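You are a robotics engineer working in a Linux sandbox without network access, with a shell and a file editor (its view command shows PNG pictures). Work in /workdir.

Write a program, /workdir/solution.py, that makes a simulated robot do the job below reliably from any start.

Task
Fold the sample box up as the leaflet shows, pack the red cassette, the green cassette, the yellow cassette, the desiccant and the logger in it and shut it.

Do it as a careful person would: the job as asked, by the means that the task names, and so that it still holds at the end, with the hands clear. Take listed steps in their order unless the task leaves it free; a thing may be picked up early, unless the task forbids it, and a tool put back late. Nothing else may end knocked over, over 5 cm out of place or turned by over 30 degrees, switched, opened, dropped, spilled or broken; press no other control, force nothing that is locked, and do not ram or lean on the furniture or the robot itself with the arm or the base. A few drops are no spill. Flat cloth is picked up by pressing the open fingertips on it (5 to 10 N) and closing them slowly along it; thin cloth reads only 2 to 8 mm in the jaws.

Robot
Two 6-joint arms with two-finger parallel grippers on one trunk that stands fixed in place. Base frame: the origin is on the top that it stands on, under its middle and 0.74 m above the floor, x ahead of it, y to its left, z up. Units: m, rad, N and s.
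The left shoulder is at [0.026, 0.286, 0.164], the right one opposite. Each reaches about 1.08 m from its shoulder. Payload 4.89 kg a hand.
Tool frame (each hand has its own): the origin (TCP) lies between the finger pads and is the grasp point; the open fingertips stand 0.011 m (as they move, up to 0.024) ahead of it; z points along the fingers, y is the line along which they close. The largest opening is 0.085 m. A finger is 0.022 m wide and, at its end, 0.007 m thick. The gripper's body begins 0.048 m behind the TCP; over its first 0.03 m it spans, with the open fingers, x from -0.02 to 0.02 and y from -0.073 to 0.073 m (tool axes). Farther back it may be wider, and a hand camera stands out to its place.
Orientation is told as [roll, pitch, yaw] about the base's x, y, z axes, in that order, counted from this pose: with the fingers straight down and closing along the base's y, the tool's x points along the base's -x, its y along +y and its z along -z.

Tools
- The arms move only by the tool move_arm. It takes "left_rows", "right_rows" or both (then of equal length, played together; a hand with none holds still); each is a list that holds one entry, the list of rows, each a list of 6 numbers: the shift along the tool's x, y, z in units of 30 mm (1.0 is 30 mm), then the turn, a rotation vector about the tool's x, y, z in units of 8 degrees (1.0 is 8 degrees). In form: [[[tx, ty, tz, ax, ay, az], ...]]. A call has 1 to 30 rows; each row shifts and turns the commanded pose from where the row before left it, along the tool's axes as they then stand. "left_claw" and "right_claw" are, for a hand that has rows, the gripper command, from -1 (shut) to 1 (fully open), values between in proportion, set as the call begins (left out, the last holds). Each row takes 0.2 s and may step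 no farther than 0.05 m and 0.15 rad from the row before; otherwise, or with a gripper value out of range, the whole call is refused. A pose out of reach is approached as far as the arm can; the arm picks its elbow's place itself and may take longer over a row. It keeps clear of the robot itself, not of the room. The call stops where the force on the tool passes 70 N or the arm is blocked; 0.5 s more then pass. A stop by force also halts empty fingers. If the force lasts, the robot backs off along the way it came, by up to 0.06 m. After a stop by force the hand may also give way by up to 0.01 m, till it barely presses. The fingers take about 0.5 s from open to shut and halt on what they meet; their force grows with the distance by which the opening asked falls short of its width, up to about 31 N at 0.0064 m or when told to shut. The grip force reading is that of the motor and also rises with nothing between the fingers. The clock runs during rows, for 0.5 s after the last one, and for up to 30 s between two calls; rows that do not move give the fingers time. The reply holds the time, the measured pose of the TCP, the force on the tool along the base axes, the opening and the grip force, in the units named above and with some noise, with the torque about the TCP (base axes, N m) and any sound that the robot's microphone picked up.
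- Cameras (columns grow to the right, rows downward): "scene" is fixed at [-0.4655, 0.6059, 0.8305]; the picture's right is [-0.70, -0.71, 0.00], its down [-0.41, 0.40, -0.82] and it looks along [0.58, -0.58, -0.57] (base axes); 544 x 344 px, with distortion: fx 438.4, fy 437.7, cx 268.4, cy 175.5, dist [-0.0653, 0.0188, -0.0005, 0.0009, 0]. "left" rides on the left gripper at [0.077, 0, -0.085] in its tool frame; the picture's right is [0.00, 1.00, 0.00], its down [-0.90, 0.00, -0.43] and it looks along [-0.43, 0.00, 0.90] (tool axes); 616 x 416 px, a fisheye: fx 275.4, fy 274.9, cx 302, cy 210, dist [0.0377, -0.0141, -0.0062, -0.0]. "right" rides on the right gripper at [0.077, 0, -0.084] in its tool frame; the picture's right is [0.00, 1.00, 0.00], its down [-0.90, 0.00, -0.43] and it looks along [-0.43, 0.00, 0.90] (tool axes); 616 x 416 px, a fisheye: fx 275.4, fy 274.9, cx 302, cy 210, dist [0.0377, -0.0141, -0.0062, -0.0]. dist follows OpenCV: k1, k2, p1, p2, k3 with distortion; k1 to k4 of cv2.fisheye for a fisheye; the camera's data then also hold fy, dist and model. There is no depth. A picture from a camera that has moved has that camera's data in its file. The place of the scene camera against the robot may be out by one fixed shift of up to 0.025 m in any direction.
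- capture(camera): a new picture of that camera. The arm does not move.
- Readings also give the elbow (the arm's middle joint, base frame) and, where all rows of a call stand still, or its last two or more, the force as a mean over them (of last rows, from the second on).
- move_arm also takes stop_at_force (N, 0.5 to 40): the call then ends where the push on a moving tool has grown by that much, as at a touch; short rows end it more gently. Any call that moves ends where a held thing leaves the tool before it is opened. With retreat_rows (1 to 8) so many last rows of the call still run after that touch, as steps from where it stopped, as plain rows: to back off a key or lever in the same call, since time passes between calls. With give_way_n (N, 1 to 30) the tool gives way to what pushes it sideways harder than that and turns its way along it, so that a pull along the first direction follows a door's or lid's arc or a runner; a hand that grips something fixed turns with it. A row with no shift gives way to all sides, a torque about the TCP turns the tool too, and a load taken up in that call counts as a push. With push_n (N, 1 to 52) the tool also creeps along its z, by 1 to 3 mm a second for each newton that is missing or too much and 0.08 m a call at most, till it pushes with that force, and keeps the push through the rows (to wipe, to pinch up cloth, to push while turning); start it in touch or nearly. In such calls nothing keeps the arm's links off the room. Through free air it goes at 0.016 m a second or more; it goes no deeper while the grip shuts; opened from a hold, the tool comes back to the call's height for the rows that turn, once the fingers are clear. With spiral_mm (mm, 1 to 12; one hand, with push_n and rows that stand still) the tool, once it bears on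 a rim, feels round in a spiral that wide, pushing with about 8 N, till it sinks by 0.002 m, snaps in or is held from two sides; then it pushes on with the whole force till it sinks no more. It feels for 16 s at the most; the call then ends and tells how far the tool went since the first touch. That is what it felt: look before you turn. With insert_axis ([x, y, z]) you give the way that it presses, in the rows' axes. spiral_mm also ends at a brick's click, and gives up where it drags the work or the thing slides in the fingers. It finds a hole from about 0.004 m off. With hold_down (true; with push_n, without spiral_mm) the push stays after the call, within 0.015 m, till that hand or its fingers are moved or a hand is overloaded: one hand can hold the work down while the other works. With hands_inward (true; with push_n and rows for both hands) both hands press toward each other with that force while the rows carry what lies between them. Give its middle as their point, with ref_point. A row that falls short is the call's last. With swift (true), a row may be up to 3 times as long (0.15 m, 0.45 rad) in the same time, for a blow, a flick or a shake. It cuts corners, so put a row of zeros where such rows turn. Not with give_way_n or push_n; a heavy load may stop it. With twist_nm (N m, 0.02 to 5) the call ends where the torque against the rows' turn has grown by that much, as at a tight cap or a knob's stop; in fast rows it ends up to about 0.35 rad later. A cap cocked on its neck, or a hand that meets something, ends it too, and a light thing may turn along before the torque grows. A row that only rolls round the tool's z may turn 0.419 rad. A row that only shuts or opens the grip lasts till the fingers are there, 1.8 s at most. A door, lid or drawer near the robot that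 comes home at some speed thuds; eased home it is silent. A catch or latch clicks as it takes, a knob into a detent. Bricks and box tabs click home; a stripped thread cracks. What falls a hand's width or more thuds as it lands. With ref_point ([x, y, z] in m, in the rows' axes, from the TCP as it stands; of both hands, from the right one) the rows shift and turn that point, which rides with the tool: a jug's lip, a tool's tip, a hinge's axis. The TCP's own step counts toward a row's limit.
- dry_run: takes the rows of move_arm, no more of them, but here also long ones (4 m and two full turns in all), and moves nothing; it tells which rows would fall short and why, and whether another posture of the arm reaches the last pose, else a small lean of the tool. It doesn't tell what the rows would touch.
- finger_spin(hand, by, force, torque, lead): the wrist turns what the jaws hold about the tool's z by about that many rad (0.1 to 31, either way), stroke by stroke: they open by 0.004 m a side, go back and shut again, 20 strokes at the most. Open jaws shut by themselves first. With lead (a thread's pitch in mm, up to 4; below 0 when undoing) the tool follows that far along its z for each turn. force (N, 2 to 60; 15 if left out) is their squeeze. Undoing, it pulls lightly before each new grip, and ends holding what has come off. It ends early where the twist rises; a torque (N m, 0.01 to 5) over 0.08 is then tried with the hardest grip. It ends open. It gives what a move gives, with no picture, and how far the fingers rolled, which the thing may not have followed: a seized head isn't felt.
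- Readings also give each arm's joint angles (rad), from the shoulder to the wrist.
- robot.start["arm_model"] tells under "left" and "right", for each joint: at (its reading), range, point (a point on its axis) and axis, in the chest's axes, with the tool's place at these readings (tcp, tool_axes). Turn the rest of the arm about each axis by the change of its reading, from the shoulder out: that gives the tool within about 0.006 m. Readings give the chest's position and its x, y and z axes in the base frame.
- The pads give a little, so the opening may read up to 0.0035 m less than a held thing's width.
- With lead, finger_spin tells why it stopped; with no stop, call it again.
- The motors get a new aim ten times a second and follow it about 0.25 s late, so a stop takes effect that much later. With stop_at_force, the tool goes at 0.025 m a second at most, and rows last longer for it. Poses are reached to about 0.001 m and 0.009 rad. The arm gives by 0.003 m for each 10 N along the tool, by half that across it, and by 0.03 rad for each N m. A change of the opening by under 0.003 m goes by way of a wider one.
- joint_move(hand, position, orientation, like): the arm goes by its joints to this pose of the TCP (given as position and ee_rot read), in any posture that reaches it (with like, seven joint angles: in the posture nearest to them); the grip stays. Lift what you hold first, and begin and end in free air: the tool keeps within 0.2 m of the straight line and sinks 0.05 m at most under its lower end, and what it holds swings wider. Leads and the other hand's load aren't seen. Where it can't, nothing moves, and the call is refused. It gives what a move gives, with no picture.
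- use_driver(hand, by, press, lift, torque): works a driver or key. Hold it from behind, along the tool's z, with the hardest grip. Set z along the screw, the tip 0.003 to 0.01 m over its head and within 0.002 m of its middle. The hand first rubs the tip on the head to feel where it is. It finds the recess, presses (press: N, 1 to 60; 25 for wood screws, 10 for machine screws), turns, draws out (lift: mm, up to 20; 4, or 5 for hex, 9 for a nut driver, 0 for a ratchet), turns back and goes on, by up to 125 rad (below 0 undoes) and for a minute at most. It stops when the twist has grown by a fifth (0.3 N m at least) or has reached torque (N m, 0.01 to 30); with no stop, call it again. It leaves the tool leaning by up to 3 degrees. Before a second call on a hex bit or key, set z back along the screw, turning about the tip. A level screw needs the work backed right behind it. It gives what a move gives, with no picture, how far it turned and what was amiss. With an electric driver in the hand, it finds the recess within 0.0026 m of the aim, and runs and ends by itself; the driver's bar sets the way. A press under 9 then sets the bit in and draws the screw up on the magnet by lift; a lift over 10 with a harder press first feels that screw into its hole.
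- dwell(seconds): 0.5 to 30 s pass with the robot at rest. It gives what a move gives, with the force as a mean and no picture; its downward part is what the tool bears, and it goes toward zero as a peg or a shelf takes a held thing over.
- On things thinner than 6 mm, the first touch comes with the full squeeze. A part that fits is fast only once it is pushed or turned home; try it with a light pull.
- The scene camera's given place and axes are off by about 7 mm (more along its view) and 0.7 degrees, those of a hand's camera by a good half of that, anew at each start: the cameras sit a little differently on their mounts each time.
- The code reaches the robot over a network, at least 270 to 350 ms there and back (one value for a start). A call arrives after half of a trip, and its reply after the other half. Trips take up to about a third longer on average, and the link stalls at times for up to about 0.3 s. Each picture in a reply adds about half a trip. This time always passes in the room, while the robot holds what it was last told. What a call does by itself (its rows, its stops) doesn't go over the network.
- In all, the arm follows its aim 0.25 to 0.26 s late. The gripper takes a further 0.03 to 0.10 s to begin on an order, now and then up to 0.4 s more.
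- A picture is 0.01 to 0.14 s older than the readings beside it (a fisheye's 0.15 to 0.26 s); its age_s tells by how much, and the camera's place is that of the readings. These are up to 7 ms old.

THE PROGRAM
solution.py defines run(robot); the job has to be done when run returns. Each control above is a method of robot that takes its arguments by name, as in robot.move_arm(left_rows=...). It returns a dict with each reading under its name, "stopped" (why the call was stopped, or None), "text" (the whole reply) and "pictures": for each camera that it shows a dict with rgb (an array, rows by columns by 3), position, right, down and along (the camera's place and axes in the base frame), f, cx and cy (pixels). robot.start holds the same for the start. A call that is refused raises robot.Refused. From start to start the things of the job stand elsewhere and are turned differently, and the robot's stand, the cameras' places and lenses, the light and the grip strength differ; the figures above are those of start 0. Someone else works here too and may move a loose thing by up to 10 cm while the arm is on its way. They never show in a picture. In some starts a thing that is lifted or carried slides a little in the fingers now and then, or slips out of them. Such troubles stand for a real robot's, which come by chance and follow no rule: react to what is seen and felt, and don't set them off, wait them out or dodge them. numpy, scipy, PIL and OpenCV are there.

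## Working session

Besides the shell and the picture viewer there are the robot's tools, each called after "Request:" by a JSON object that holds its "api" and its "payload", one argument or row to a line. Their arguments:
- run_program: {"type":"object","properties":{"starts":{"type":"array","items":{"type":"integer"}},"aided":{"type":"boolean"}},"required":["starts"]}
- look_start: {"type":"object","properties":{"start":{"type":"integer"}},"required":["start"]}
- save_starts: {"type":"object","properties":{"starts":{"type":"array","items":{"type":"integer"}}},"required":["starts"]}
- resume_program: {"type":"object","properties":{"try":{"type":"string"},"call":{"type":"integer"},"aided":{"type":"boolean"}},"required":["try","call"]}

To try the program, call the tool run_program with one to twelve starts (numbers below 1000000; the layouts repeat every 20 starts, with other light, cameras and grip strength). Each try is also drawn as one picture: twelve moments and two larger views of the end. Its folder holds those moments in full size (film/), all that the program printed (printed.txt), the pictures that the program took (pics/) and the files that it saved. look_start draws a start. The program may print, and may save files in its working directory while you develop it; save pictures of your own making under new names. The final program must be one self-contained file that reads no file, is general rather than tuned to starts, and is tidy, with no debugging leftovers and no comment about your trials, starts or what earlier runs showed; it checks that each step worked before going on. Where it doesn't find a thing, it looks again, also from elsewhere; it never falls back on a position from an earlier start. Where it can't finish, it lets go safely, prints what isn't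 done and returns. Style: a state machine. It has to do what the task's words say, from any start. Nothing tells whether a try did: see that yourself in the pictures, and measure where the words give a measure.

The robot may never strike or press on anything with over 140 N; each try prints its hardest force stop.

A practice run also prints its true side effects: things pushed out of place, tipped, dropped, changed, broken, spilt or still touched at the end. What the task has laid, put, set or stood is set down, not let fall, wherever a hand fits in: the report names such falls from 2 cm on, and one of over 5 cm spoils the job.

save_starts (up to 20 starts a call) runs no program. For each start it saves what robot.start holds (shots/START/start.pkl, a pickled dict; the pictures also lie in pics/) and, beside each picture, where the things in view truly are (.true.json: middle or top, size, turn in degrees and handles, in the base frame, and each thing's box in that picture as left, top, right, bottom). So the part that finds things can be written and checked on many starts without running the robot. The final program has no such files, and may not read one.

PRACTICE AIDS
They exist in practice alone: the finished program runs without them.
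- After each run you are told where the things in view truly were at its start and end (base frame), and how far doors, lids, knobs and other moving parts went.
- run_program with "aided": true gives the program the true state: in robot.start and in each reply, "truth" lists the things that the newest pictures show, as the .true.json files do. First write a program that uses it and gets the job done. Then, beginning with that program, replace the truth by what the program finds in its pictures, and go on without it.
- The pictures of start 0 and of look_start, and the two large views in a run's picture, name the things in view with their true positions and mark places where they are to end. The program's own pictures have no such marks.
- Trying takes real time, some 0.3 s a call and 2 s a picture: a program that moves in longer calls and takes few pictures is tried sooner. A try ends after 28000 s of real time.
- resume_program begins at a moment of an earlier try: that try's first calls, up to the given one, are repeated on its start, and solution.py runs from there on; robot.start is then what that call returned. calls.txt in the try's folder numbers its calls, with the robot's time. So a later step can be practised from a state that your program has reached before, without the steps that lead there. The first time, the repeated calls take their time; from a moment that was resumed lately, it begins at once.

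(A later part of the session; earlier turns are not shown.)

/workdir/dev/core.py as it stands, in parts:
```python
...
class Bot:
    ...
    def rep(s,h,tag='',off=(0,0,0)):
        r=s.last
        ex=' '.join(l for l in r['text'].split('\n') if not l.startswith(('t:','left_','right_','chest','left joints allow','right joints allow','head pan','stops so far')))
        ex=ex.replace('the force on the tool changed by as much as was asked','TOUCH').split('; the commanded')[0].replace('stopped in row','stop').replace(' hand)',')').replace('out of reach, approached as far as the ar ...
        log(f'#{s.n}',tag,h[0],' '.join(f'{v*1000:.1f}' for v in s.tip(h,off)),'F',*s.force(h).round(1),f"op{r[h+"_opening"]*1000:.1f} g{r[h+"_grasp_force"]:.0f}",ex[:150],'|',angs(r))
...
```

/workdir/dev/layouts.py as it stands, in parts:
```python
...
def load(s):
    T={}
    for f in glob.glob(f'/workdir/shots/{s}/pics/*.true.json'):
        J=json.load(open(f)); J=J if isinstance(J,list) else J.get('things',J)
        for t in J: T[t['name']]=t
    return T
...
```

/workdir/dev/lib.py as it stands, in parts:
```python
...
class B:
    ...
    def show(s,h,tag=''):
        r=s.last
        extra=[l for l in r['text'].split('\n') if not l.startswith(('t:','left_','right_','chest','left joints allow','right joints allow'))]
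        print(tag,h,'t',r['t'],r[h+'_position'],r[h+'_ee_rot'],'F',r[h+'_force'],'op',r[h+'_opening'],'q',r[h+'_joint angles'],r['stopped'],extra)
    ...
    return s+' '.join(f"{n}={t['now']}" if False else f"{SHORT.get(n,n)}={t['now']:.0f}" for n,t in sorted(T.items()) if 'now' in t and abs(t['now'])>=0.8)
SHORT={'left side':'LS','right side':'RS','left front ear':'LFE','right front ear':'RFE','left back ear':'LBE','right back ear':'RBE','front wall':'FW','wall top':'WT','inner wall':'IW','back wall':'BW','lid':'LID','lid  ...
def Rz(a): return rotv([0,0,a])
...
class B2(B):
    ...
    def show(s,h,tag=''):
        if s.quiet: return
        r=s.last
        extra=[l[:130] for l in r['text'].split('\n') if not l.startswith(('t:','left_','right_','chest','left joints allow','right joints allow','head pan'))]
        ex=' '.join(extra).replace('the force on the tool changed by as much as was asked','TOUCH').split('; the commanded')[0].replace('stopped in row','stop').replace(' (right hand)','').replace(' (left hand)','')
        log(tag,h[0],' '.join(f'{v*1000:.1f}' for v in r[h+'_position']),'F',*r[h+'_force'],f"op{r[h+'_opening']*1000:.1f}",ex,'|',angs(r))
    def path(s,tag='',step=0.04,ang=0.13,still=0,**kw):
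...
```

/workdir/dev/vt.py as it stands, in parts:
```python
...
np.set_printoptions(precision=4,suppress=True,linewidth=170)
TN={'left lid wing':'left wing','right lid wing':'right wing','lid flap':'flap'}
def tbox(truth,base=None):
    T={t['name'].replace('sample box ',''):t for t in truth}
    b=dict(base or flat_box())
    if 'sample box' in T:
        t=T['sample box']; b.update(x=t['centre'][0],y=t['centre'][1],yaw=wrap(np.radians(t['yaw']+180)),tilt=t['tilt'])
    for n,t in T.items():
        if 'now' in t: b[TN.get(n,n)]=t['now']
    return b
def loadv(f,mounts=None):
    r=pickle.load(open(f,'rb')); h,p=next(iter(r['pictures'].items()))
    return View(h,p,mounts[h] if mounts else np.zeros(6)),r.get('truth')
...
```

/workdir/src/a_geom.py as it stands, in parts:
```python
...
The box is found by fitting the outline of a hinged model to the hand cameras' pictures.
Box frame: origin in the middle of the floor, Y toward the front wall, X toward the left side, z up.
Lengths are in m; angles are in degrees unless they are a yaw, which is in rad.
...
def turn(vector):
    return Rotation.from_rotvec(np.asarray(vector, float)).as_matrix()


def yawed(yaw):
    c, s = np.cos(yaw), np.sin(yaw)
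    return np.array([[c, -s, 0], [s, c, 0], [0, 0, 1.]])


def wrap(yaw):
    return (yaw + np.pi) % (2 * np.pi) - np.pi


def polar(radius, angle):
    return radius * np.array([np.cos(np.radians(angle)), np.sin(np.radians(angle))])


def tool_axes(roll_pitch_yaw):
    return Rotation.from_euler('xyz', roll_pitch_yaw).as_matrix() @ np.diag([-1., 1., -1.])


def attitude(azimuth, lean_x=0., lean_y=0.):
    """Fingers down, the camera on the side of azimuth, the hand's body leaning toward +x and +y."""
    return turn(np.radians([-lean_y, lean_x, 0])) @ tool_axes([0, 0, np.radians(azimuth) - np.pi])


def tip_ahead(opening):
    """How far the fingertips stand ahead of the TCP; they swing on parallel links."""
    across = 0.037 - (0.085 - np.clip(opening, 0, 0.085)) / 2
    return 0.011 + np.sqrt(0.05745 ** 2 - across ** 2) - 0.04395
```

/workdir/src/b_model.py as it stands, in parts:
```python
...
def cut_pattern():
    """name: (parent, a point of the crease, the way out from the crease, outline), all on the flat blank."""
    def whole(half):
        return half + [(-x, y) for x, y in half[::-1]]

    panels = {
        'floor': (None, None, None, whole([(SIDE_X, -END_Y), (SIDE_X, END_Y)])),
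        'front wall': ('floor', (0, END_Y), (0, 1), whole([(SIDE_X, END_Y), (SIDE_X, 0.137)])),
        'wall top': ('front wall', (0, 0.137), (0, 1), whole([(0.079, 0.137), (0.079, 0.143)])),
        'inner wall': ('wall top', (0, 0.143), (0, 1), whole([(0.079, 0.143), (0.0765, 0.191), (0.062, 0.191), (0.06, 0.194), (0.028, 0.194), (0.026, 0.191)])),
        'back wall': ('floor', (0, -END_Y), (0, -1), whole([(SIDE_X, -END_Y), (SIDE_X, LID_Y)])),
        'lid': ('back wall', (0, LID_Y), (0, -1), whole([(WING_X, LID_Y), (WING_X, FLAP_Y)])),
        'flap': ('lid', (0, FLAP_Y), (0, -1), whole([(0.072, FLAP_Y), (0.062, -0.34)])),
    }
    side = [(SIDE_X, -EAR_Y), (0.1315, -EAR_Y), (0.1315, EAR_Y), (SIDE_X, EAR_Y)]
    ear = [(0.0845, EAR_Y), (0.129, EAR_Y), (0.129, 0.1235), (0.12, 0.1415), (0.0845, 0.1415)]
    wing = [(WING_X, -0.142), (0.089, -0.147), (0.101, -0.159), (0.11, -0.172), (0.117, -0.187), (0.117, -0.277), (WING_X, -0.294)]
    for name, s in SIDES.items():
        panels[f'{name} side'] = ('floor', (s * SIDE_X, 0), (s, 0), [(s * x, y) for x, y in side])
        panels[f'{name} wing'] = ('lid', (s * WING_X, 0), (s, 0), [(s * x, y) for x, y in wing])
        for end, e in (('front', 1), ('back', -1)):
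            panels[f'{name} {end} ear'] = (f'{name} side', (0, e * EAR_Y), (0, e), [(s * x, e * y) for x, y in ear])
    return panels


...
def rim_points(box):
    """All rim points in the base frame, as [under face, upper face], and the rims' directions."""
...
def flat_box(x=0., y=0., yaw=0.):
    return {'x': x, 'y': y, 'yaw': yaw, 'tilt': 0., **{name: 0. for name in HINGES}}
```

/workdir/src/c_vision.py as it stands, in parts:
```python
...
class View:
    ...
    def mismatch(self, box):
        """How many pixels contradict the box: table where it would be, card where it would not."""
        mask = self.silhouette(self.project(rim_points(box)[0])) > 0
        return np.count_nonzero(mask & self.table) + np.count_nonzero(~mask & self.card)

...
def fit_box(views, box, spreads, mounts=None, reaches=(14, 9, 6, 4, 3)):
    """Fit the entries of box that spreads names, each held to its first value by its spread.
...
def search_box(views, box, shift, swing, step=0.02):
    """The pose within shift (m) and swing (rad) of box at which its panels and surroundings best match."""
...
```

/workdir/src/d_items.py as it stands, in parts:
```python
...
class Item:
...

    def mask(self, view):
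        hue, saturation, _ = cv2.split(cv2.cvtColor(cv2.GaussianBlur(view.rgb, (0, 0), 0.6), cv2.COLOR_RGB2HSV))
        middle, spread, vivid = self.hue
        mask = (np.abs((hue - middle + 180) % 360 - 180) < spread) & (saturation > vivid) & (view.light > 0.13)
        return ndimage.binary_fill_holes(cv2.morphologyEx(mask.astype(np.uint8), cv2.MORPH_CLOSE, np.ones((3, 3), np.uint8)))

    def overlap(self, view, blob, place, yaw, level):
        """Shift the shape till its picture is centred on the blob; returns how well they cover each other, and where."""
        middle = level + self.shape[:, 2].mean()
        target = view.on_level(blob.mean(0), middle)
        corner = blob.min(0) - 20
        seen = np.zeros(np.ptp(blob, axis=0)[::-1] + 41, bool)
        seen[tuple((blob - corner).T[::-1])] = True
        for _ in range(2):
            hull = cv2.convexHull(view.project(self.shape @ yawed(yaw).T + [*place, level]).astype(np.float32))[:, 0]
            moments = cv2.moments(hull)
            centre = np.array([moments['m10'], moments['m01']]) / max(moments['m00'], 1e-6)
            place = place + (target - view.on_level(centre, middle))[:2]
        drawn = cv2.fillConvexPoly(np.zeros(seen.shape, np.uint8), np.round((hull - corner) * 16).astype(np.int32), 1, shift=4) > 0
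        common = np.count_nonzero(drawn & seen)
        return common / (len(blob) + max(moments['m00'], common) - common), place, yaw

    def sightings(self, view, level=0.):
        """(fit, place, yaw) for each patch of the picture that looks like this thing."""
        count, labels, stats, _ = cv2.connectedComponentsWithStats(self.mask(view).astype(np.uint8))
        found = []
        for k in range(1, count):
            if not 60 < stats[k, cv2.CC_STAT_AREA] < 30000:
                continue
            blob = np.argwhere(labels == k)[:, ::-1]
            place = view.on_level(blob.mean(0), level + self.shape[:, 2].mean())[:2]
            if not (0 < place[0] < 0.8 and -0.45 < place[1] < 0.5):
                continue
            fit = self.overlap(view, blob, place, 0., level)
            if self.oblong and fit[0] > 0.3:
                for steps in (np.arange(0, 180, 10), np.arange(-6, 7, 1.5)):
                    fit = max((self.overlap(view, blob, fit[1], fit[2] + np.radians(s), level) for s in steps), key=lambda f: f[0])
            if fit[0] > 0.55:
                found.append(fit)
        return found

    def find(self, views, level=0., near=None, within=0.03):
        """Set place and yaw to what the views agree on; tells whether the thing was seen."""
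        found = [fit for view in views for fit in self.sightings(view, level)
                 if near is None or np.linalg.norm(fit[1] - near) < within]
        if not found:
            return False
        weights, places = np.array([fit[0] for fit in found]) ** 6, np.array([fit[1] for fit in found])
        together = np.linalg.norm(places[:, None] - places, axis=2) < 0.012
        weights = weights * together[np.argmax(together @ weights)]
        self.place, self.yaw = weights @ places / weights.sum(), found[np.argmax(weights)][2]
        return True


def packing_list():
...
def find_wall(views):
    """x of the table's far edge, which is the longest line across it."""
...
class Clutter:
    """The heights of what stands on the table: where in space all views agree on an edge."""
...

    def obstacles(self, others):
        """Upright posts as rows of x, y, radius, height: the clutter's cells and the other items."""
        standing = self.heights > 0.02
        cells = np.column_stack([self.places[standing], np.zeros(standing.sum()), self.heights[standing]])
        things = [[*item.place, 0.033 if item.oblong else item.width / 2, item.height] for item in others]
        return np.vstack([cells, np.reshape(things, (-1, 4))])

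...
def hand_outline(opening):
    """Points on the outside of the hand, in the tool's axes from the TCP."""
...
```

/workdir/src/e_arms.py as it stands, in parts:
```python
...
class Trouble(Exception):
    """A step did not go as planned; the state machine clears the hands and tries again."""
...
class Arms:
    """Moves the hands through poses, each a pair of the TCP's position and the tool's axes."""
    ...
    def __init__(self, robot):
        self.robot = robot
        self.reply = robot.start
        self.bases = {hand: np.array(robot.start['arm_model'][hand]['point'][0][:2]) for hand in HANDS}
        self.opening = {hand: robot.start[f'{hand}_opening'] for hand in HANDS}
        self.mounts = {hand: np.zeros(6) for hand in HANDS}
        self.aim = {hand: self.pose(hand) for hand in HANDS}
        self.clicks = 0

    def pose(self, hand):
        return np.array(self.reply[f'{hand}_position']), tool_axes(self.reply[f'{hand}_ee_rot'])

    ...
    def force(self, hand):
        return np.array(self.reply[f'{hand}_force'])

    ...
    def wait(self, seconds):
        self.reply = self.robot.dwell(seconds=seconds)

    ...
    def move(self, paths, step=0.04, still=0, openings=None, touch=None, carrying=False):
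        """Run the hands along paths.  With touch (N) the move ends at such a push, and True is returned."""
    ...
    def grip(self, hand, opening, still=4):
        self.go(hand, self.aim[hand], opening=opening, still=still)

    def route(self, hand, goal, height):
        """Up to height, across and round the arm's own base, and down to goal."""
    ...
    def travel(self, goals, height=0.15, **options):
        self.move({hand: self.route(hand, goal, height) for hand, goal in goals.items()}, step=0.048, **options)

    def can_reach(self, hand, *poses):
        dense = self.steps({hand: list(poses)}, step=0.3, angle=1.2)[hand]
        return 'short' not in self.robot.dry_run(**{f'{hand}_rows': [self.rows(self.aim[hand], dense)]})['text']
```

```bash
cd /workdir/src && cat > f_job.py <<'EOF'
# ---------------------------------------------------------------- the job

OTHER = {'left': 'right', 'right': 'left'}
WORK_X, WORK_Y = 0.325, 0.275      # the box and the hands need the table up to here
GRIP_HEIGHT, CARRY_HEIGHT = 0.014, 0.15


def pose(x, y, z, *lean):
    return np.array([x, y, z]), attitude(*lean)


def upright(hand, lean_x=0., lean_y=0.):
    """The hand's easiest attitude: its camera on its own side."""
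    return attitude(90 * SIDES[hand], lean_x, lean_y)


def leading_corner(axes, out):
    """The point of the shut fingertips (tool axes) that leads when they push against the direction out."""
    ahead, down = axes.T @ -np.asarray(out, float), axes.T @ -UP
    way = np.where(np.abs(ahead) > 0.05, ahead, down)
    return np.clip(way / 0.05, -1, 1) * [0.011, 0.007, 0]


def require(condition, complaint):
    if not condition:
        raise Trouble(complaint)


class Bench:
    """What is known of the box and the things, and the basic moves in the box's frame."""

    def __init__(self, robot):
        self.arms = Arms(robot)
        self.items = packing_list()
        self.box = self.clutter = None
        self.locked = False

    # ---- the box's frame

    def at(self, hand, point, axes, offset=(0, 0, 0), opening=None, box=None):
        """The pose that puts the fingertips' middle, plus offset (tool axes), on a point of the box's frame."""
        box = box or self.box
        frame = yawed(box['yaw'])
        ahead = tip_ahead(self.arms.opening[hand] if opening is None else opening)
        return [box['x'], box['y'], 0] + frame @ (np.asarray(point, float) - axes @ (offset + ahead * UP)), frame @ axes

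    def in_box(self, place):
        return (yawed(-self.box['yaw']) @ np.r_[place[:2] - np.array([self.box['x'], self.box['y']]), 0])[:2]

    def push(self, hand):
        """The force on the hand, in the box's axes."""
        return yawed(-self.box['yaw']) @ self.arms.force(hand)

    def step_by(self, hand, by, **options):
        return self.arms.shift(hand, yawed(self.box['yaw']) @ by, **options)

    def gently(self, hand, poses, step, limit=9.):
        """Go from pose to pose, feeling after each that nothing is jammed."""
        for goal in poses:
            self.arms.go(hand, goal, step=step, still=1)
            require(np.linalg.norm(self.arms.force(hand)) < limit, 'the card is jammed')

    # ---- looking

    def read_box(self, views, scans=None):
        """Fit the box to the views.  scans gives, for hinges that have moved, (expected angle, least, most)."""
        scans = scans or {}
        box = {**self.box, **{name: scan[0] for name, scan in scans.items()}}
        set_fast = [name for name in HINGES if self.locked and ('side' in name or 'ear' in name or 'wall' in name) and name != 'back wall']
        loose = {name: 8. if name in scans else 4. for name in HINGES if (box[name] or name in scans) and name not in set_fast}
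        for shift in (0, 0.03, 0.12):
            if shift:
                box = search_box(views, box, shift, 5 * shift, step=0.01 if shift < 0.1 else 0.02)
            box = fit_box(views, box, POSE_SPREADS)[0]
            for name, (expected, least, most) in scans.items():
                box[name] = min(np.arange(least, most + 1, 5.), key=lambda angle: 2 * abs(angle - expected)
                                + sum(view.mismatch({**box, name: angle}) for view in views))
            box, matched, errors = fit_box(views, box, {**POSE_SPREADS, **loose}, reaches=(9, 6, 4, 3))
            if matched > 0.55 and max(errors['x'], errors['y']) < 0.002:
                self.box = box
                return True
        return False

    def stand_back(self, side=0.):
        """Both hands go where their cameras overlook the box."""
        arms, y = self.arms, self.box['y']
        goals = {'left': pose(0.27 + side, min(y + 0.1, 0.21), 0.19 + side, 45 + 1000 * side, 10, 10),
                 'right': pose(0.27, max(y - 0.2 + side, -0.26), 0.2 + side, -45 - 1000 * side, 10, -5)}
        for hand in HANDS:
            arms.travel({hand: goals[hand]}, self.headroom(), still=1)
        arms.move({hand: [goals[hand]] for hand in HANDS}, still=2, openings={hand: 0.085 for hand in HANDS})

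    def headroom(self):
        return max(CARRY_HEIGHT, rim_points(self.box)[0][..., 2].max() + 0.05)

    def look(self, scans=None):
        """Find the box with both cameras, from a second place too if need be.  Returns the views."""
        views = []
        for side in (0., 0.04):
            self.stand_back(side)
            views += [self.arms.view(hand) for hand in HANDS]
            if self.read_box(views, scans):
                return views
        raise Trouble('the box is not to be seen as it should be')

    def glance(self, hand):
        """Check with one camera, from where it is, that the box has stayed; follow it if it has crept."""
        view = self.arms.view(hand)
        loose = {name: 3. for name in HINGES if self.box[name] and not self.locked}
        box, matched, _ = fit_box([view], self.box, {'x': 0.002, 'y': 0.002, 'yaw': 0.01, **loose}, reaches=(9, 6, 4, 3))
        if matched > 0.5:
            self.box = box
        else:
            found = search_box([view], self.box, 0.1, 0.5)
            require(view.mismatch(found) > 0.6 * view.mismatch(self.box), 'the box has moved')

    # ---- moves on the card

    def come_down(self, hand, point, axes, opening=0., offset=(0, 0, 0)):
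        """Go above a point and down to it; nothing should be in the way."""
        def over(z):
            return self.at(hand, [*point[:2], z], axes, offset, opening)
        self.arms.travel({hand: over(max(0.075, point[2]))}, self.headroom(), openings={hand: opening})
        require(not self.arms.go(hand, over(point[2]), touch=7), 'something is in the way of the fingers')

    def hold(self, hand, X, Y, axes, depth=0.012):
        """Press the card on the table with shut fingers."""
        self.come_down(hand, [X, Y, 0.014], axes)
        self.arms.go(hand, self.at(hand, [X, Y, 0.005 - depth], axes), step=0.004, still=2)
        require(self.push(hand)[2] > 8, 'the holding hand presses on nothing')

    def lift_off(self, hand):
        self.step_by(hand, [0, 0, 0.02], step=0.01)

    def slide(self, hand, point, axes, goal, step):
        """Take the card that the fingers have at point to goal (x, y, yaw)."""
        start = np.array([self.box[key] for key in POSE_SPREADS])
        boxes = [{**self.box, **dict(zip(POSE_SPREADS, start + (goal - start) * t))} for t in (0.25, 0.5, 0.75, 1)]
        self.arms.go(hand, *[self.at(hand, point, axes, box=box) for box in boxes], step=step, still=1)
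        self.box = boxes[-1]

    def bring_to(self, x, y, pinch_y, tolerance=0.006):
        """Carry the box by its left side to a place where both hands reach the next crease."""
        for _ in range(3):
            if np.hypot(self.box['x'] - x, self.box['y'] - y) < tolerance and abs(self.box['yaw']) < 0.05:
                return
            point = [SIDE_X + polar(0.02, self.box['left side'])[0], pinch_y, 0.028]
            self.come_down('left', point, upright('left'), opening=0.045)
            self.arms.go('left', self.at('left', point, upright('left'), opening=0), opening=0, still=4)
            if 0.001 < self.arms.width('left') < 0.008:
                self.slide('left', point, upright('left'), np.array([x, y, 0]), 0.02)
            self.arms.grip('left', 0.045, still=3)
            self.look()
        require(np.hypot(self.box['x'] - x, self.box['y'] - y) < 2 * tolerance, 'the box does not follow the hand')

    def crease_frame(self, hand, crease, out, axes):
        """A function for poses of the leading fingertip corner: so far out from a crease, so high."""
        crease, out = np.array([*crease, 0.]), np.array([*out, 0.])

        def place(distance, height, axes=axes):
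            return self.at(hand, crease + out * distance + height * UP, axes, leading_corner(axes, out), opening=0)
        return place

    def lift_edge(self, hand, crease, out, length, axes, force, top):
        """Push on the cut edge of a flat panel from the table and take it up by friction, to the angle top."""
        place = self.crease_frame(hand, crease, out, axes)
        self.come_down(hand, [*(np.array(crease) + np.array(out) * (length + 0.007)), 0.007], axes, offset=leading_corner(axes, [*out, 0]))
        self.arms.go(hand, place(length + 0.007, -0.002), step=0.002, still=1)
        stiffness = 3500.
        reach = length - force / stiffness
        for _ in range(4):
            self.arms.go(hand, place(reach, -0.002), step=0.003, still=2)
            felt = self.push(hand)[:2] @ out
            if felt > force - 2:
                break
            reach -= (force - felt) / stiffness
        require(felt > force / 2, 'the fingers do not meet the edge')
        self.arms.go(hand, *[place(*polar(reach, angle)) for angle in range(0, top + 1, 5)], step=0.01)
        return place

    def fold_panel(self, hand, crease, out, length, over, axes, second_axes=None, rest=0.):
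        """Start a panel by its edge, get under it and fold it past its place, to over, since it springs back."""
        arms = self.arms
        place = self.lift_edge(hand, crease, out, length, axes, 15, 40)
        axes = axes if second_axes is None else second_axes
        radius = length - 0.011

        def behind(angle):
            return place(*(polar(radius, angle) + polar(CARD / 2, angle - 90) + [0, CARD / 2]), axes)

        arms.go(hand, place(length + 0.008, 0.028), place(length + 0.008, 0.015, axes), place(length + 0.008, 0.0025, axes), step=0.015, still=1)
        arms.go(hand, place(length - 0.003, 0.0025, axes), *map(behind, np.linspace(25, over, int((over - 25) / 10) + 2)), step=0.01, still=2)
        if rest:
            arms.wait(rest)
        arms.go(hand, *map(behind, np.linspace(over, 100, 4)), place(0.015, radius + 0.005, axes), place(0.02, 0.09, axes), step=0.015)

    def fold_ear(self, hand, side, end):
        axes = upright(hand)

        def place(angle, behind=0.011, height=0.018):
            out, across = polar(0.042, angle), polar(behind, angle)
            return [side * (SIDE_X - out[1] + across[0]), end * (EAR_Y + out[0] + across[1]), height]

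        def sweep(*angles):
            return [self.at(hand, place(angle), axes) for angle in np.linspace(*angles)]

        self.come_down(hand, place(0, 0.035), axes)
        self.arms.go(hand, *sweep(0, 170, 15), step=0.012, still=5)
        self.arms.go(hand, *sweep(170, 80, 5), self.at(hand, place(80, 0.015, 0.09), axes), step=0.02)

    # ---- picking and placing, all by the left hand

    def others(self, item):
        return [other for other in self.items if other is not item and other.place is not None]

    @staticmethod
    def holding(item, place, azimuth, lean, level=0., width=None):
        """The pose that has the item at place between the pads, the hand leaning about their closing line."""
        axes = yawed(np.radians(azimuth)) @ attitude(0, lean)
        height = level + max(item.height - 0.017, 0.004 + 0.011 * abs(np.sin(np.radians(lean)))) + 0.006
        return np.r_[place, height] - axes[:, 2] * (tip_ahead(width or item.width) - 0.006), axes

    @staticmethod
    def above(goal, height=CARRY_HEIGHT):
        return np.r_[goal[0][:2], height], goal[1]

    def grasps(self, item, place, leans=(0, -6, 6, -11, 11, -16, 16, -22, 22, -28, 28), turned=None):
        """Ways to have the item at place, as (azimuth, lean, width), the least crowded first."""
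        ways = [(azimuth, item.width) for azimuth in range(0, 271, 15)]
        if item.oblong and turned is None:
            ways = [(np.degrees(item.yaw) % 90 + 90 * k, 0.056 if (k + np.degrees(item.yaw) // 90) % 2 else item.width) for k in range(-1, 4)]
        elif turned:
            ways = [(azimuth, turned) for azimuth, _ in ways]
        rated = []
        for azimuth, width in ways:
            for lean in leans:
                position, axes = self.holding(item, place, azimuth, lean, width=width)
                wrist = (position - Arms.WRIST_BACK * axes[:, 2])[:2] - self.arms.bases['left']
                if np.linalg.norm(wrist) < Arms.BASE_ROOM - 0.004 or not -25 < azimuth < 290:
                    continue
                crowding = self.clutter.crowding(position + hand_outline(width + 0.016) @ axes.T, self.others(item))
                awkward = (lean / 20) ** 2 + 0.3 * ((azimuth - 100) / 100) ** 2 + 2 * (width > item.width)
                rated.append((crowding * 1e6 + awkward, azimuth, lean, width))
        return [entry[1:] for entry in sorted(rated)]

    def gate(self, goal):
        """A pose above goal but back from the wall and the leaflet, where the hand is free to turn."""
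        position, axes = self.above(goal)
        free = np.array([min(position[0], self.clutter.wall - 0.12), max(position[1], 0.02) if position[0] > 0.28 else position[1], position[2]])
        return free, axes

    def go_over(self, goal, opening=None, carrying=False):
        arms = self.arms
        here = arms.aim['left']
        leaving = [self.above(here, max(here[0][2], CARRY_HEIGHT))]
        if here[0][2] < 0.2:
            leaving.append(self.gate(here))
        arms.go('left', *leaving, carrying=carrying)
        arms.go('left', *arms.route('left', self.gate(goal), CARRY_HEIGHT), self.above(goal), opening=opening, still=1, carrying=carrying)

    def reachable(self, item, place, ways):
        for azimuth, lean, width in ways[:40]:
            goal = self.holding(item, place, azimuth, lean, width=width)
            if self.arms.can_reach('left', *self.arms.route('left', self.gate(goal), CARRY_HEIGHT)[-2:], self.above(goal), goal):
                return azimuth, lean, width
        return None

    def level_of(self, item):
        return CARD if self.box and np.abs(self.in_box(item.place)).max() < SIDE_X else 0.

    def seek(self, item):
        """Look for an item all over the table."""
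        wall = self.clutter.wall
        last = np.clip(item.place, [0.2, 0.], [wall - 0.13, 0.25])
        self.go_over(pose(*last, CARRY_HEIGHT, 90), opening=0.085)
        views = []
        for goal in [pose(*last, 0.22, 90), pose(*last, 0.22, 180)] + self.survey_poses(wall):
            self.arms.travel({'left': goal}, 0.22, still=1)
            views.append(self.arms.view('left'))
            if len(views) > 1 and item.find(views, agreeing=2):
                return
        raise Trouble(f'the {item.name} is not to be seen')

    @staticmethod
    def survey_poses(wall):
        return [pose(wall - 0.13, 0., 0.32, 150), pose(wall - 0.085, 0.12, 0.24, 180, -5),
                pose(wall - 0.13, 0.34, 0.22, 170), pose(wall - 0.14, 0.12, 0.24, 60)]

    def pick(self, item):
        """Take an item up; returns the hand's lean and the width held."""
        arms, tried = self.arms, []
        for _ in range(7):
            planned = item.place
            way = self.reachable(item, planned, [way for way in self.grasps(item, planned)
                                                 if all(abs(way[0] - old[0]) > 20 or abs(way[1] - old[1]) > 7 for old in tried)])
            require(way, f'the {item.name} is out of reach')
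            azimuth, lean, width = way
            self.go_over(self.holding(item, planned, azimuth, lean, width=width), opening=min(width + 0.03, 0.085))
            yaw = item.yaw
            if not item.find([arms.view('left')], self.level_of(item), near=planned):
                self.seek(item)
                continue
            twist = np.degrees(wrap(2 * (item.yaw - yaw)) / 2) * item.oblong
            if np.linalg.norm(item.place - planned) > 0.008 or abs(twist) > 10:
                continue
            goal = self.holding(item, item.place, azimuth + twist, lean, self.level_of(item), width)
            arms.go('left', self.above(goal, goal[0][2] + 0.09), opening=width + 0.016, still=1)
            arms.go('left', goal, touch=4)
            if arms.pose('left')[0][2] < goal[0][2] + 0.007:
                arms.grip('left', 0)
                if abs(arms.width('left') - width) < 0.007:
                    return lean, width
                arms.grip('left', width + 0.016)
            else:
                tried.append(way)
        raise Trouble(f'the {item.name} cannot be grasped')

    def set_down(self, item, goal, width):
        """Carry the held item to goal, lower it till it stands and let go."""
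        arms = self.arms
        try:
            self.go_over(goal, carrying=True)
            require(arms.width('left') > 0.02, 'the fingers are empty')
        except Trouble:
            item.place = arms.tip('left')[:2]
            raise
        arms.go('left', self.above(goal, goal[0][2] + 0.065), carrying=True)
        item.place = goal[0][:2] + goal[1][:2, 2] * (tip_ahead(width) - 0.006)
        item.yaw = np.arctan2(goal[1][1, 1], goal[1][0, 1]) + np.pi / 2 * (width == item.width)
        arms.go('left', self.above(goal, goal[0][2] - 0.0015), touch=3, carrying=True)
        require(arms.pose('left')[0][2] < goal[0][2] + 0.014, f'the {item.name} meets something on its way down')
        arms.grip('left', width + 0.009)
        arms.go('left', self.above(goal))

    def park(self, item, lean, width):
        """Set the held item down on free table, outside the space that the box needs."""
        clutter = self.clutter
        places = clutter.places[::2, ::2][clutter.known[::2, ::2]]
        places = places[((places[:, 0] > WORK_X + 0.012) | (places[:, 1] > WORK_Y + 0.012)) & (places[:, 0] < clutter.wall - 0.075)
                        & (places[:, 1] > 0) & (places[:, 1] < 0.44) & (np.linalg.norm(places - self.arms.bases['left'], axis=1) > 0.285)]
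        posts = clutter.obstacles(self.others(item), 0.012)
        room = (np.linalg.norm(places[:, None] - posts[:, :2], axis=2) - posts[:, 2] - 0.2 * posts[:, 3]).min(1)
        rating = np.minimum(room, 0.055) - 0.03 * np.linalg.norm(places - [0.33, 0.3], axis=1)
        for place in places[np.argsort(-rating)[:60:6]]:
            way = self.reachable(item, place, self.grasps(item, place, [lean], width)[:6])
            if way:
                return self.set_down(item, self.holding(item, place, way[0], lean, width=width), width)
        raise Trouble('there is no free place on the table')


EOF
cat > g_states.py <<'EOF'
class Job(Bench):
    """The state machine.  Each state returns the name of the next; a state that meets Trouble is run again."""

    TRIES = 4

    def run(self):
        state, failures = 'survey', {}
        while state:
            try:
                state = getattr(self, state)()
            except (Trouble, self.arms.robot.Refused) as trouble:
                failures[state] = failures.get(state, 0) + 1
                print(f'{state}: {trouble}')
                self.let_go()
                if failures[state] >= self.TRIES:
                    print(f'Not done: {state.replace("_", " ")} and what follows it.')
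                    return
        print('The box is folded, packed and shut.')

    def let_go(self):
        """Put down what is held, loosen the fingers and draw both hands up."""
        arms = self.arms
        arms.aim = {hand: arms.pose(hand) for hand in HANDS}
        for hand in HANDS:
            try:
                if arms.opening[hand] == 0 and arms.width(hand) > 0.001:
                    if arms.width(hand) > 0.025:
                        arms.shift(hand, -UP * max(arms.tip(hand)[2] - 0.004, 0), touch=3)
                    arms.grip(hand, min(arms.width(hand) + 0.02, 0.085))
                arms.shift(hand, UP * max(0.2 - arms.pose(hand)[0][2], 0.01), step=0.015)
            except Trouble as trouble:
                print(f'drawing the {hand} hand up: {trouble}')

    def folded(self, name, least):
        return self.box[name] >= least

    # ---- getting ready

    def survey(self):
        """Find the blank and calibrate both cameras on it, then map the table."""
        arms = self.arms

        def views(hand, poses, height=0.19):
            taken = []
            for goal in poses:
                arms.travel({hand: goal}, height, still=1)
                taken.append(arms.view(hand))
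            return taken

        arms.travel({'left': pose(0.3, 0.15, 0.3, 180), 'right': pose(0.28, -0.13, 0.3, -180)}, 0.38, openings={hand: 0.085 for hand in HANDS})
        right = views('right', [pose(0.2, -0.13, 0.19, -180, 15), pose(0.16, -0.1, 0.19, -90), pose(0.2, -0.15, 0.19, -20)])
        self.rest_right()
        left = views('left', [pose(0.2, -0.13, 0.19, 180, 15), pose(0.16, -0.16, 0.19, 90), pose(0.2, -0.1, 0.19, 20)])
        box = search_box(left + right, flat_box(0.15, -0.12), 0.22, np.pi)
        box, matched, _ = fit_box(left + right, box, POSE_SPREADS, arms.mounts)
        require(matched > 0.7, 'the blank is not found')
        self.box = box
        left += views('left', [pose(0.24, 0.08, 0.22, 90), pose(0.33, -0.03, 0.24, 160), pose(0.36, 0.18, 0.22, 120), pose(0.37, 0.32, 0.24, 140)])
        wall = find_wall(left)
        left += views('left', self.survey_poses(wall), 0.22)
        for item in self.items:
            require(item.find(left + right, agreeing=2), f'the {item.name} is not found')
        self.clutter = Clutter(left, wall, self.items)
        return 'clear_the_way'

    def rest_right(self):
        self.arms.travel({'right': pose(0.36, -0.35, 0.38, -90)}, 0.38)

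    def clear_the_way(self):
        for item in self.items:
            if item.place[0] < WORK_X and item.place[1] < WORK_Y:
                self.park(item, *self.pick(item))
        self.go_over(pose(0.27, 0.1, CARRY_HEIGHT, 90), opening=0.085)
        return 'square_the_blank'

    def square_the_blank(self):
        """Slide the blank under the open fingertips to where both hands reach its left side."""
        goal, axes = np.array([0.1, -0.162, 0.]), upright('left')
        self.look()
        for _ in range(7):
            here = np.array([self.box[key] for key in POSE_SPREADS])
            if np.all(np.abs(here - goal) < [0.022, 0.02, 0.17]):
                return 'fold_left_side'
            aim = here + (goal - here) * [1.1, 1.1, 1.25]
            ends = [self.box, {**self.box, **dict(zip(POSE_SPREADS, aim))}]
            points = [(X, Y) for X in np.linspace(-0.06, 0.06, 7) for Y in (-0.06, -0.03, 0, 0.03, 0.06, 0.11)]
            point = min(points, key=lambda p: max(np.linalg.norm(self.at('left', [*p, 0], axes, box=box)[0][:2] - [0.17, -0.1]) for box in ends))
            self.come_down('left', [*point, 0.012], axes, opening=0.085)
            self.arms.go('left', self.at('left', [*point, -0.003], axes), step=0.005, still=2)
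            if abs(aim[2] - here[2]) > 0.15:
                self.slide('left', [*point, -0.003], axes, (here + aim) / 2 + [0, 0.04, 0], 0.012)
            self.slide('left', [*point, -0.003], axes, aim, 0.012)
            self.lift_off('left')
            self.box = search_box([self.arms.view('left')], {**self.box, **dict(zip(POSE_SPREADS, goal))}, 0.02, 0.2, 0.01)
            self.look()
        raise Trouble('the blank does not slide into place')

    # ---- the leaflet's steps

    def fold_left_side(self):
        self.hold('right', -0.035, 0.045, upright('right', -6))
        self.glance('left')
        self.fold_panel('left', (SIDE_X, 0.055), (1, 0), SIDE_LENGTH, 134, attitude(180, 0, 10), upright('left', 0, 10), rest=5)
        self.lift_off('right')
        self.look({'left side': (74, 0, 110)})
        require(self.folded('left side', 55), 'the left side has not come up')
        return 'fold_right_side'

    def fold_right_side(self):
        self.bring_to(0.16, -0.18, 0.05, 0.012)
        axes = attitude(-180, 0, -4)
        self.arms.travel({'right': self.at('right', [-0.14, 0.05, 0.12], axes)})
        self.hold('left', 0.03, 0.06, upright('left', 8, 14))
        self.glance('right')
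        self.fold_panel('right', (-SIDE_X, 0.055), (-1, 0), SIDE_LENGTH, 134, axes, rest=5)
        self.lift_off('left')
        self.look({'right side': (74, 0, 110)})
        require(self.folded('right side', 55), 'the right side has not come up')
        return 'fold_back_ears'

    def fold_ears(self, hand, end, sign, hold_y, depth):
        names = {side: f'{side} {end} ear' for side in SIDES}
        self.bring_to(0.165, -0.02, 0.05)
        self.hold(OTHER[hand], 0, hold_y, upright(OTHER[hand], 0, 14 * SIDES[OTHER[hand]]), depth)
        self.glance(hand)
        for side, name in names.items():
            if not self.folded(name, 55):
                self.fold_ear(hand, SIDES[side], sign)
        self.lift_off(OTHER[hand])
        self.look({name: (88, 0, 110) for name in names.values()})
        require(all(self.folded(name, 55) for name in names.values()), f'a {end} ear has not come in')

    def fold_back_ears(self):
        self.fold_ears('right', 'back', -1, 0.05, 0.008)
        return 'fold_front_ears'

    def fold_front_ears(self):
        self.fold_ears('left', 'front', 1, -0.045, 0.012)
        return 'raise_front_wall'

    def raise_front_wall(self):
        arms, axes = self.arms, attitude(0, 5)
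        self.bring_to(0.165, -0.02, -0.03, 0.009)
        self.hold('right', 0, -0.045, upright('right', 0, -14))
        self.glance('left')
        place = self.lift_edge('left', (0, END_Y), (0, 1), FRONT_LENGTH, upright('left', 5), 9, 30)
        arms.go('left', place(0.078, 0.055), place(0.069, 0.055), step=0.008, still=2)
        arms.go('left', place(0.1, 0.045), place(0.115, 0.035), place(0.115, 0.02, axes), place(0.115, 0.006, axes), step=0.015)
        arc = [(0.095, 15), (0.089, 30), (0.086, 45), (0.085, 60), (0.085, 75), (0.085, 90), (0.085, 105), (0.085, 112)]
        arms.go('left', place(0.105, 0.006, axes), *[place(*polar(*point) + [0, CARD / 2], axes) for point in arc], step=0.01, still=2)
        arms.go('left', place(0, 0.09, axes), place(0.05, 0.085, axes), place(0.08, 0.07, axes), place(0.1, 0.07, axes), step=0.02)
        self.lift_off('right')
        self.look({'front wall': (43, 0, 80)})
        require(self.folded('front wall', 22), 'the front wall has not come up')
        return 'roll_front_wall'

    def roll_front_wall(self):
        """Roll the front wall over the ears, pinch it flat and press its tabs home."""
        arms, axes = self.arms, attitude(0)

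        def inner_finger(point, opening, thickness=0.):
            offset = axes.T @ [0, -opening / 2 - thickness, 0]
            return self.at('left', [0, END_Y + point[0], point[1]], axes, offset, opening)

        def astride(Y, z, opening):
            return self.at('left', [0, Y, z], axes, opening=opening)

        # Pressing on the back ears draws the sides upright and holds the box.
        self.come_down('right', [0, -EAR_Y, 0.062], upright('right'), opening=0.085)
        arms.go('right', self.at('right', [0, -EAR_Y, 0.044], upright('right')), step=0.004, still=2)
        self.box.update({name: 90. for name in HINGES if 'side' in name or 'ear' in name})
        self.glance('left')
        start = self.box['front wall'] - 12
        self.come_down('left', [0, END_Y + 0.125 + 0.032, polar(0.085, start)[1]], axes, opening=0.05)
        sweep = [polar(0.085, angle) + [0, CARD / 2] for angle in np.linspace(start, 90, 5)]
        sweep += [polar(0.037, angle) + [-0.003, WALL] for angle in (110, 130, 150, 170)]
        arms.go('left', *[inner_finger(point, 0.05, 0.007) for point in sweep], step=0.01)
        for angle, opening in ((190, 0.05), (205, 0.045), (220, 0.04), (235, 0.032), (250, 0.024), (260, 0.016)):
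            arms.go('left', inner_finger(polar(0.034, angle) + [-0.0075, WALL], opening), opening=opening, step=0.005, still=2)
        arms.go('left', astride(END_Y - 0.014, 0.02, 0.032), opening=0.032, still=2)
        arms.go('left', astride(END_Y - 0.014, 0.007, 0.032), step=0.005, still=2)
        arms.go('left', astride(END_Y - 0.008, 0.006, 0.01), opening=0, step=0.003, still=4)
        arms.go('left', astride(END_Y - 0.003, 0.006, 0.01), step=0.003, still=4)
        require(0.006 < arms.width('left') < 0.012, 'the inner wall has not come down')
        arms.grip('left', 0.04, still=2)
        self.step_by('left', [0, 0, 0.08])
        self.box.update({'front wall': 90., 'wall top': 90., 'inner wall': 90.})
        self.locked = True
        return 'press_tabs'

    def press_tabs(self):
        arms, axes = self.arms, attitude(0, 5)
        for X in (0, 0.04, -0.04):
            self.come_down('left', [X, END_Y - 0.005, 0.062], axes)
            arms.go('left', self.at('left', [X, END_Y - 0.005, 0.046], axes), step=0.003, still=3)
            self.step_by('left', [0, 0, 0.04])
            if arms.clicks >= 2:
                break
        self.lift_off('right')
        self.look()
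        require(arms.clicks >= 2, 'the tabs have not clicked home')
        return 'crease_back_wall'

    def crease_back_wall(self):
        """With the lid held flat, swing the tray up against the back wall, and lay it down again."""
        arms, axes, length = self.arms, upright('left', 12), 2 * END_Y + CARD / 2
        self.bring_to(0.168, 0.1, -0.03)
        self.hold('right', 0.03, -0.24, upright('right', 4, -4))
        self.glance('left')
        place = self.lift_edge('left', (0.03, -END_Y), (0, 1), length, axes, 10, 40)
        rising = ((48, 0.004), (55, 0.006), (62, 0.011), (70, 0.019), (80, 0.023), (93, 0.023))
        arms.go('left', *[place(*polar(length - inward, angle)) for angle, inward in rising], step=0.012, still=4)
        arms.go('left', *[place(*polar(length - 0.021, angle)) for angle in (80, 70, 60, 50, 40)], place(0.17, 0.09), place(0.19, 0.09), step=0.012)

        def on_wall_top(angle, gap=0.):
            Y, z = polar(0.17, angle) + polar(WALL + gap, angle + 90) + [-END_Y, CARD / 2]
            return self.at('left', [0.03, Y, z], axes)

        arms.go('left', place(0.19, 0.19), on_wall_top(45, 0.01))
        arms.go('left', *map(on_wall_top, range(40, -1, -10)), step=0.015, still=3)
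        arms.go('left', *map(on_wall_top, (10, 20, 35)), step=0.015)
        self.lift_off('right')
        self.look({'back wall': (2, 0, 20)})
        return 'fold_left_wing'

    def fold_left_wing(self):
        self.bring_to(0.138, 0.11, -0.03)
        self.hold('right', -0.05, -0.232, upright('right', -10))
        self.glance('left')
        self.fold_panel('left', (WING_X, -0.228), (1, 0), WING_LENGTH, 160, attitude(180, 0, 10), upright('left', 0, 10), rest=5)
        self.lift_off('right')
        self.look({'left wing': (88, 0, 120)})
        require(self.folded('left wing', 72), 'the left wing has not come in')
        return 'fold_right_wing'

    def fold_right_wing(self):
        self.bring_to(0.138, 0.11, -0.03, 0.009)
        axes = attitude(-180, 0, -4)
        self.arms.travel({'right': self.at('right', [-0.14, -0.232, 0.12], axes)})
        self.hold('left', 0.035, -0.228, upright('left', 8, 14))
        self.glance('right')
        self.fold_panel('right', (-WING_X, -0.232), (-1, 0), WING_LENGTH, 160, axes, rest=5)
        self.lift_off('left')
        self.look({'right wing': (88, 0, 120)})
        require(self.folded('right wing', 72), 'the right wing has not come in')
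        return 'fold_flap'

    def fold_flap(self):
        """The flap is creased only partly: its spring against the front wall is what keeps the lid down."""
        self.bring_to(0.175, 0.1, -0.03)
        self.hold('left', 0, -0.165, upright('left', 4, 10))
        self.glance('right')
        self.fold_panel('right', (0.03, FLAP_Y), (0, -1), FLAP_LENGTH, 118, upright('right', 15))
        self.lift_off('left')
        self.look({'flap': (57, 0, 100)})
        require(self.folded('flap', 40), 'the flap has not come up')
        return 'pack'

    # ---- packing

    def packed(self, item):
        X, Y = self.in_box(item.place)
        reach = np.abs(item.shape @ yawed(item.yaw - self.box['yaw']).T).max(0)[:2] if item.oblong else [item.width / 2] * 2
        return abs(X) + reach[0] < 0.074 and -0.081 < Y - reach[1] and Y + reach[1] < 0.056

    def pack(self):
        for item in self.items:
            while not self.packed(item):
                lean, width = self.pick(item)
                if abs(lean) > 12 or width != item.width:
                    self.park(item, lean, width)
                    continue
                slot = self.at('left', [*item.slot, 0], attitude(0))[0][:2]
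                self.set_down(item, self.holding(item, slot, np.degrees(self.box['yaw']), lean, CARD), width)
        views = []
        for goal in (self.at('left', [-0.03, -0.01, 0.16], attitude(0)), self.at('left', [0, -0.04, 0.16], upright('left'))):
            self.arms.travel({'left': goal}, openings={'left': 0.085}, still=2)
            views.append(self.arms.view('left'))
        for item in self.items:
            if not item.find(views, CARD, near=item.place):
                self.seek(item)
        require(all(map(self.packed, self.items)), 'not everything is in its place in the box')
        return 'shut'

    # ---- shutting

    def shut(self):
        self.look()
        self.bring_to(0.175, 0.105, -0.03, 0.012)
        self.pinch_front()
        self.start_lid()
        self.raise_lid()
        self.tuck_flap()
        self.box.update({'back wall': 89., 'lid': 91., 'flap': 88.})
        self.arms.wait(5)
        self.look({'lid': (90, 30, 90)})
        require(self.folded('lid', 84), 'the lid has not stayed shut')
        self.arms.move({hand: [self.above(self.arms.aim[hand], 0.3)] for hand in HANDS})
        return None

    def pinch_front(self):
        arms, axes = self.arms, attitude(0, 30)
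        arms.travel({'left': self.at('left', [0.075, EAR_Y, 0.085], axes, opening=0)}, openings={'left': 0.04})
        require(not arms.go('left', self.at('left', [0.045, EAR_Y, 0.03], axes, opening=0), touch=7), 'something is in the way of the fingers')
        arms.grip('left', 0)
        require(0.006 < arms.width('left') < 0.014, 'the front wall is not in the fingers')
        self.glance('right')

    def start_lid(self):
        """Lift the lid by a fingertip on its flap, so that it stays up far enough to get under."""
        axes, length = upright('right', 15), -END_Y - FLAP_Y + CARD / 2 - 0.001
        place = self.crease_frame('right', (0.035, -END_Y), (0, -1), axes)

        def on_flap(angle, gap=0.):
            return place(*(polar(length + gap, angle) + polar(0.018, angle + 90) + [0, CARD / 2]))

        self.arms.travel({'right': on_flap(2, 0.045)}, openings={'right': 0})
        self.arms.go('right', on_flap(2), step=0.008, still=1)
        self.gently('right', map(on_flap, range(10, 89, 13)), 0.012)
        self.arms.go('right', *map(on_flap, range(78, 29, -8)), on_flap(26, 0.04), step=0.012, still=2)

    def raise_lid(self):
        """Push the back wall up by way of the lid, and the lid on over the box."""
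        arms = self.arms
        place = self.crease_frame('right', (0.02, -END_Y), (0, -1), upright('right', 12))

        def under(angle, gap=0.):
            return place(*(polar(-END_Y - FLAP_Y, angle) + [gap, -0.022]))

        def behind(angle):
            part = min(angle / 60, 1)
            axes = upright('right', 12 - 12 * part, -15 * part)
            Y, z = polar(0.14 - 0.03 * part, 90 - angle) + polar(CARD / 2, 180 - angle) + [-END_Y, WALL]
            return self.at('right', [0, Y, z], axes, leading_corner(axes, [0, -1, 0]))

        arms.go('right', under(15, 0.04), under(15, 0.002))
        arms.go('right', *map(under, range(25, 86, 10)), step=0.015)
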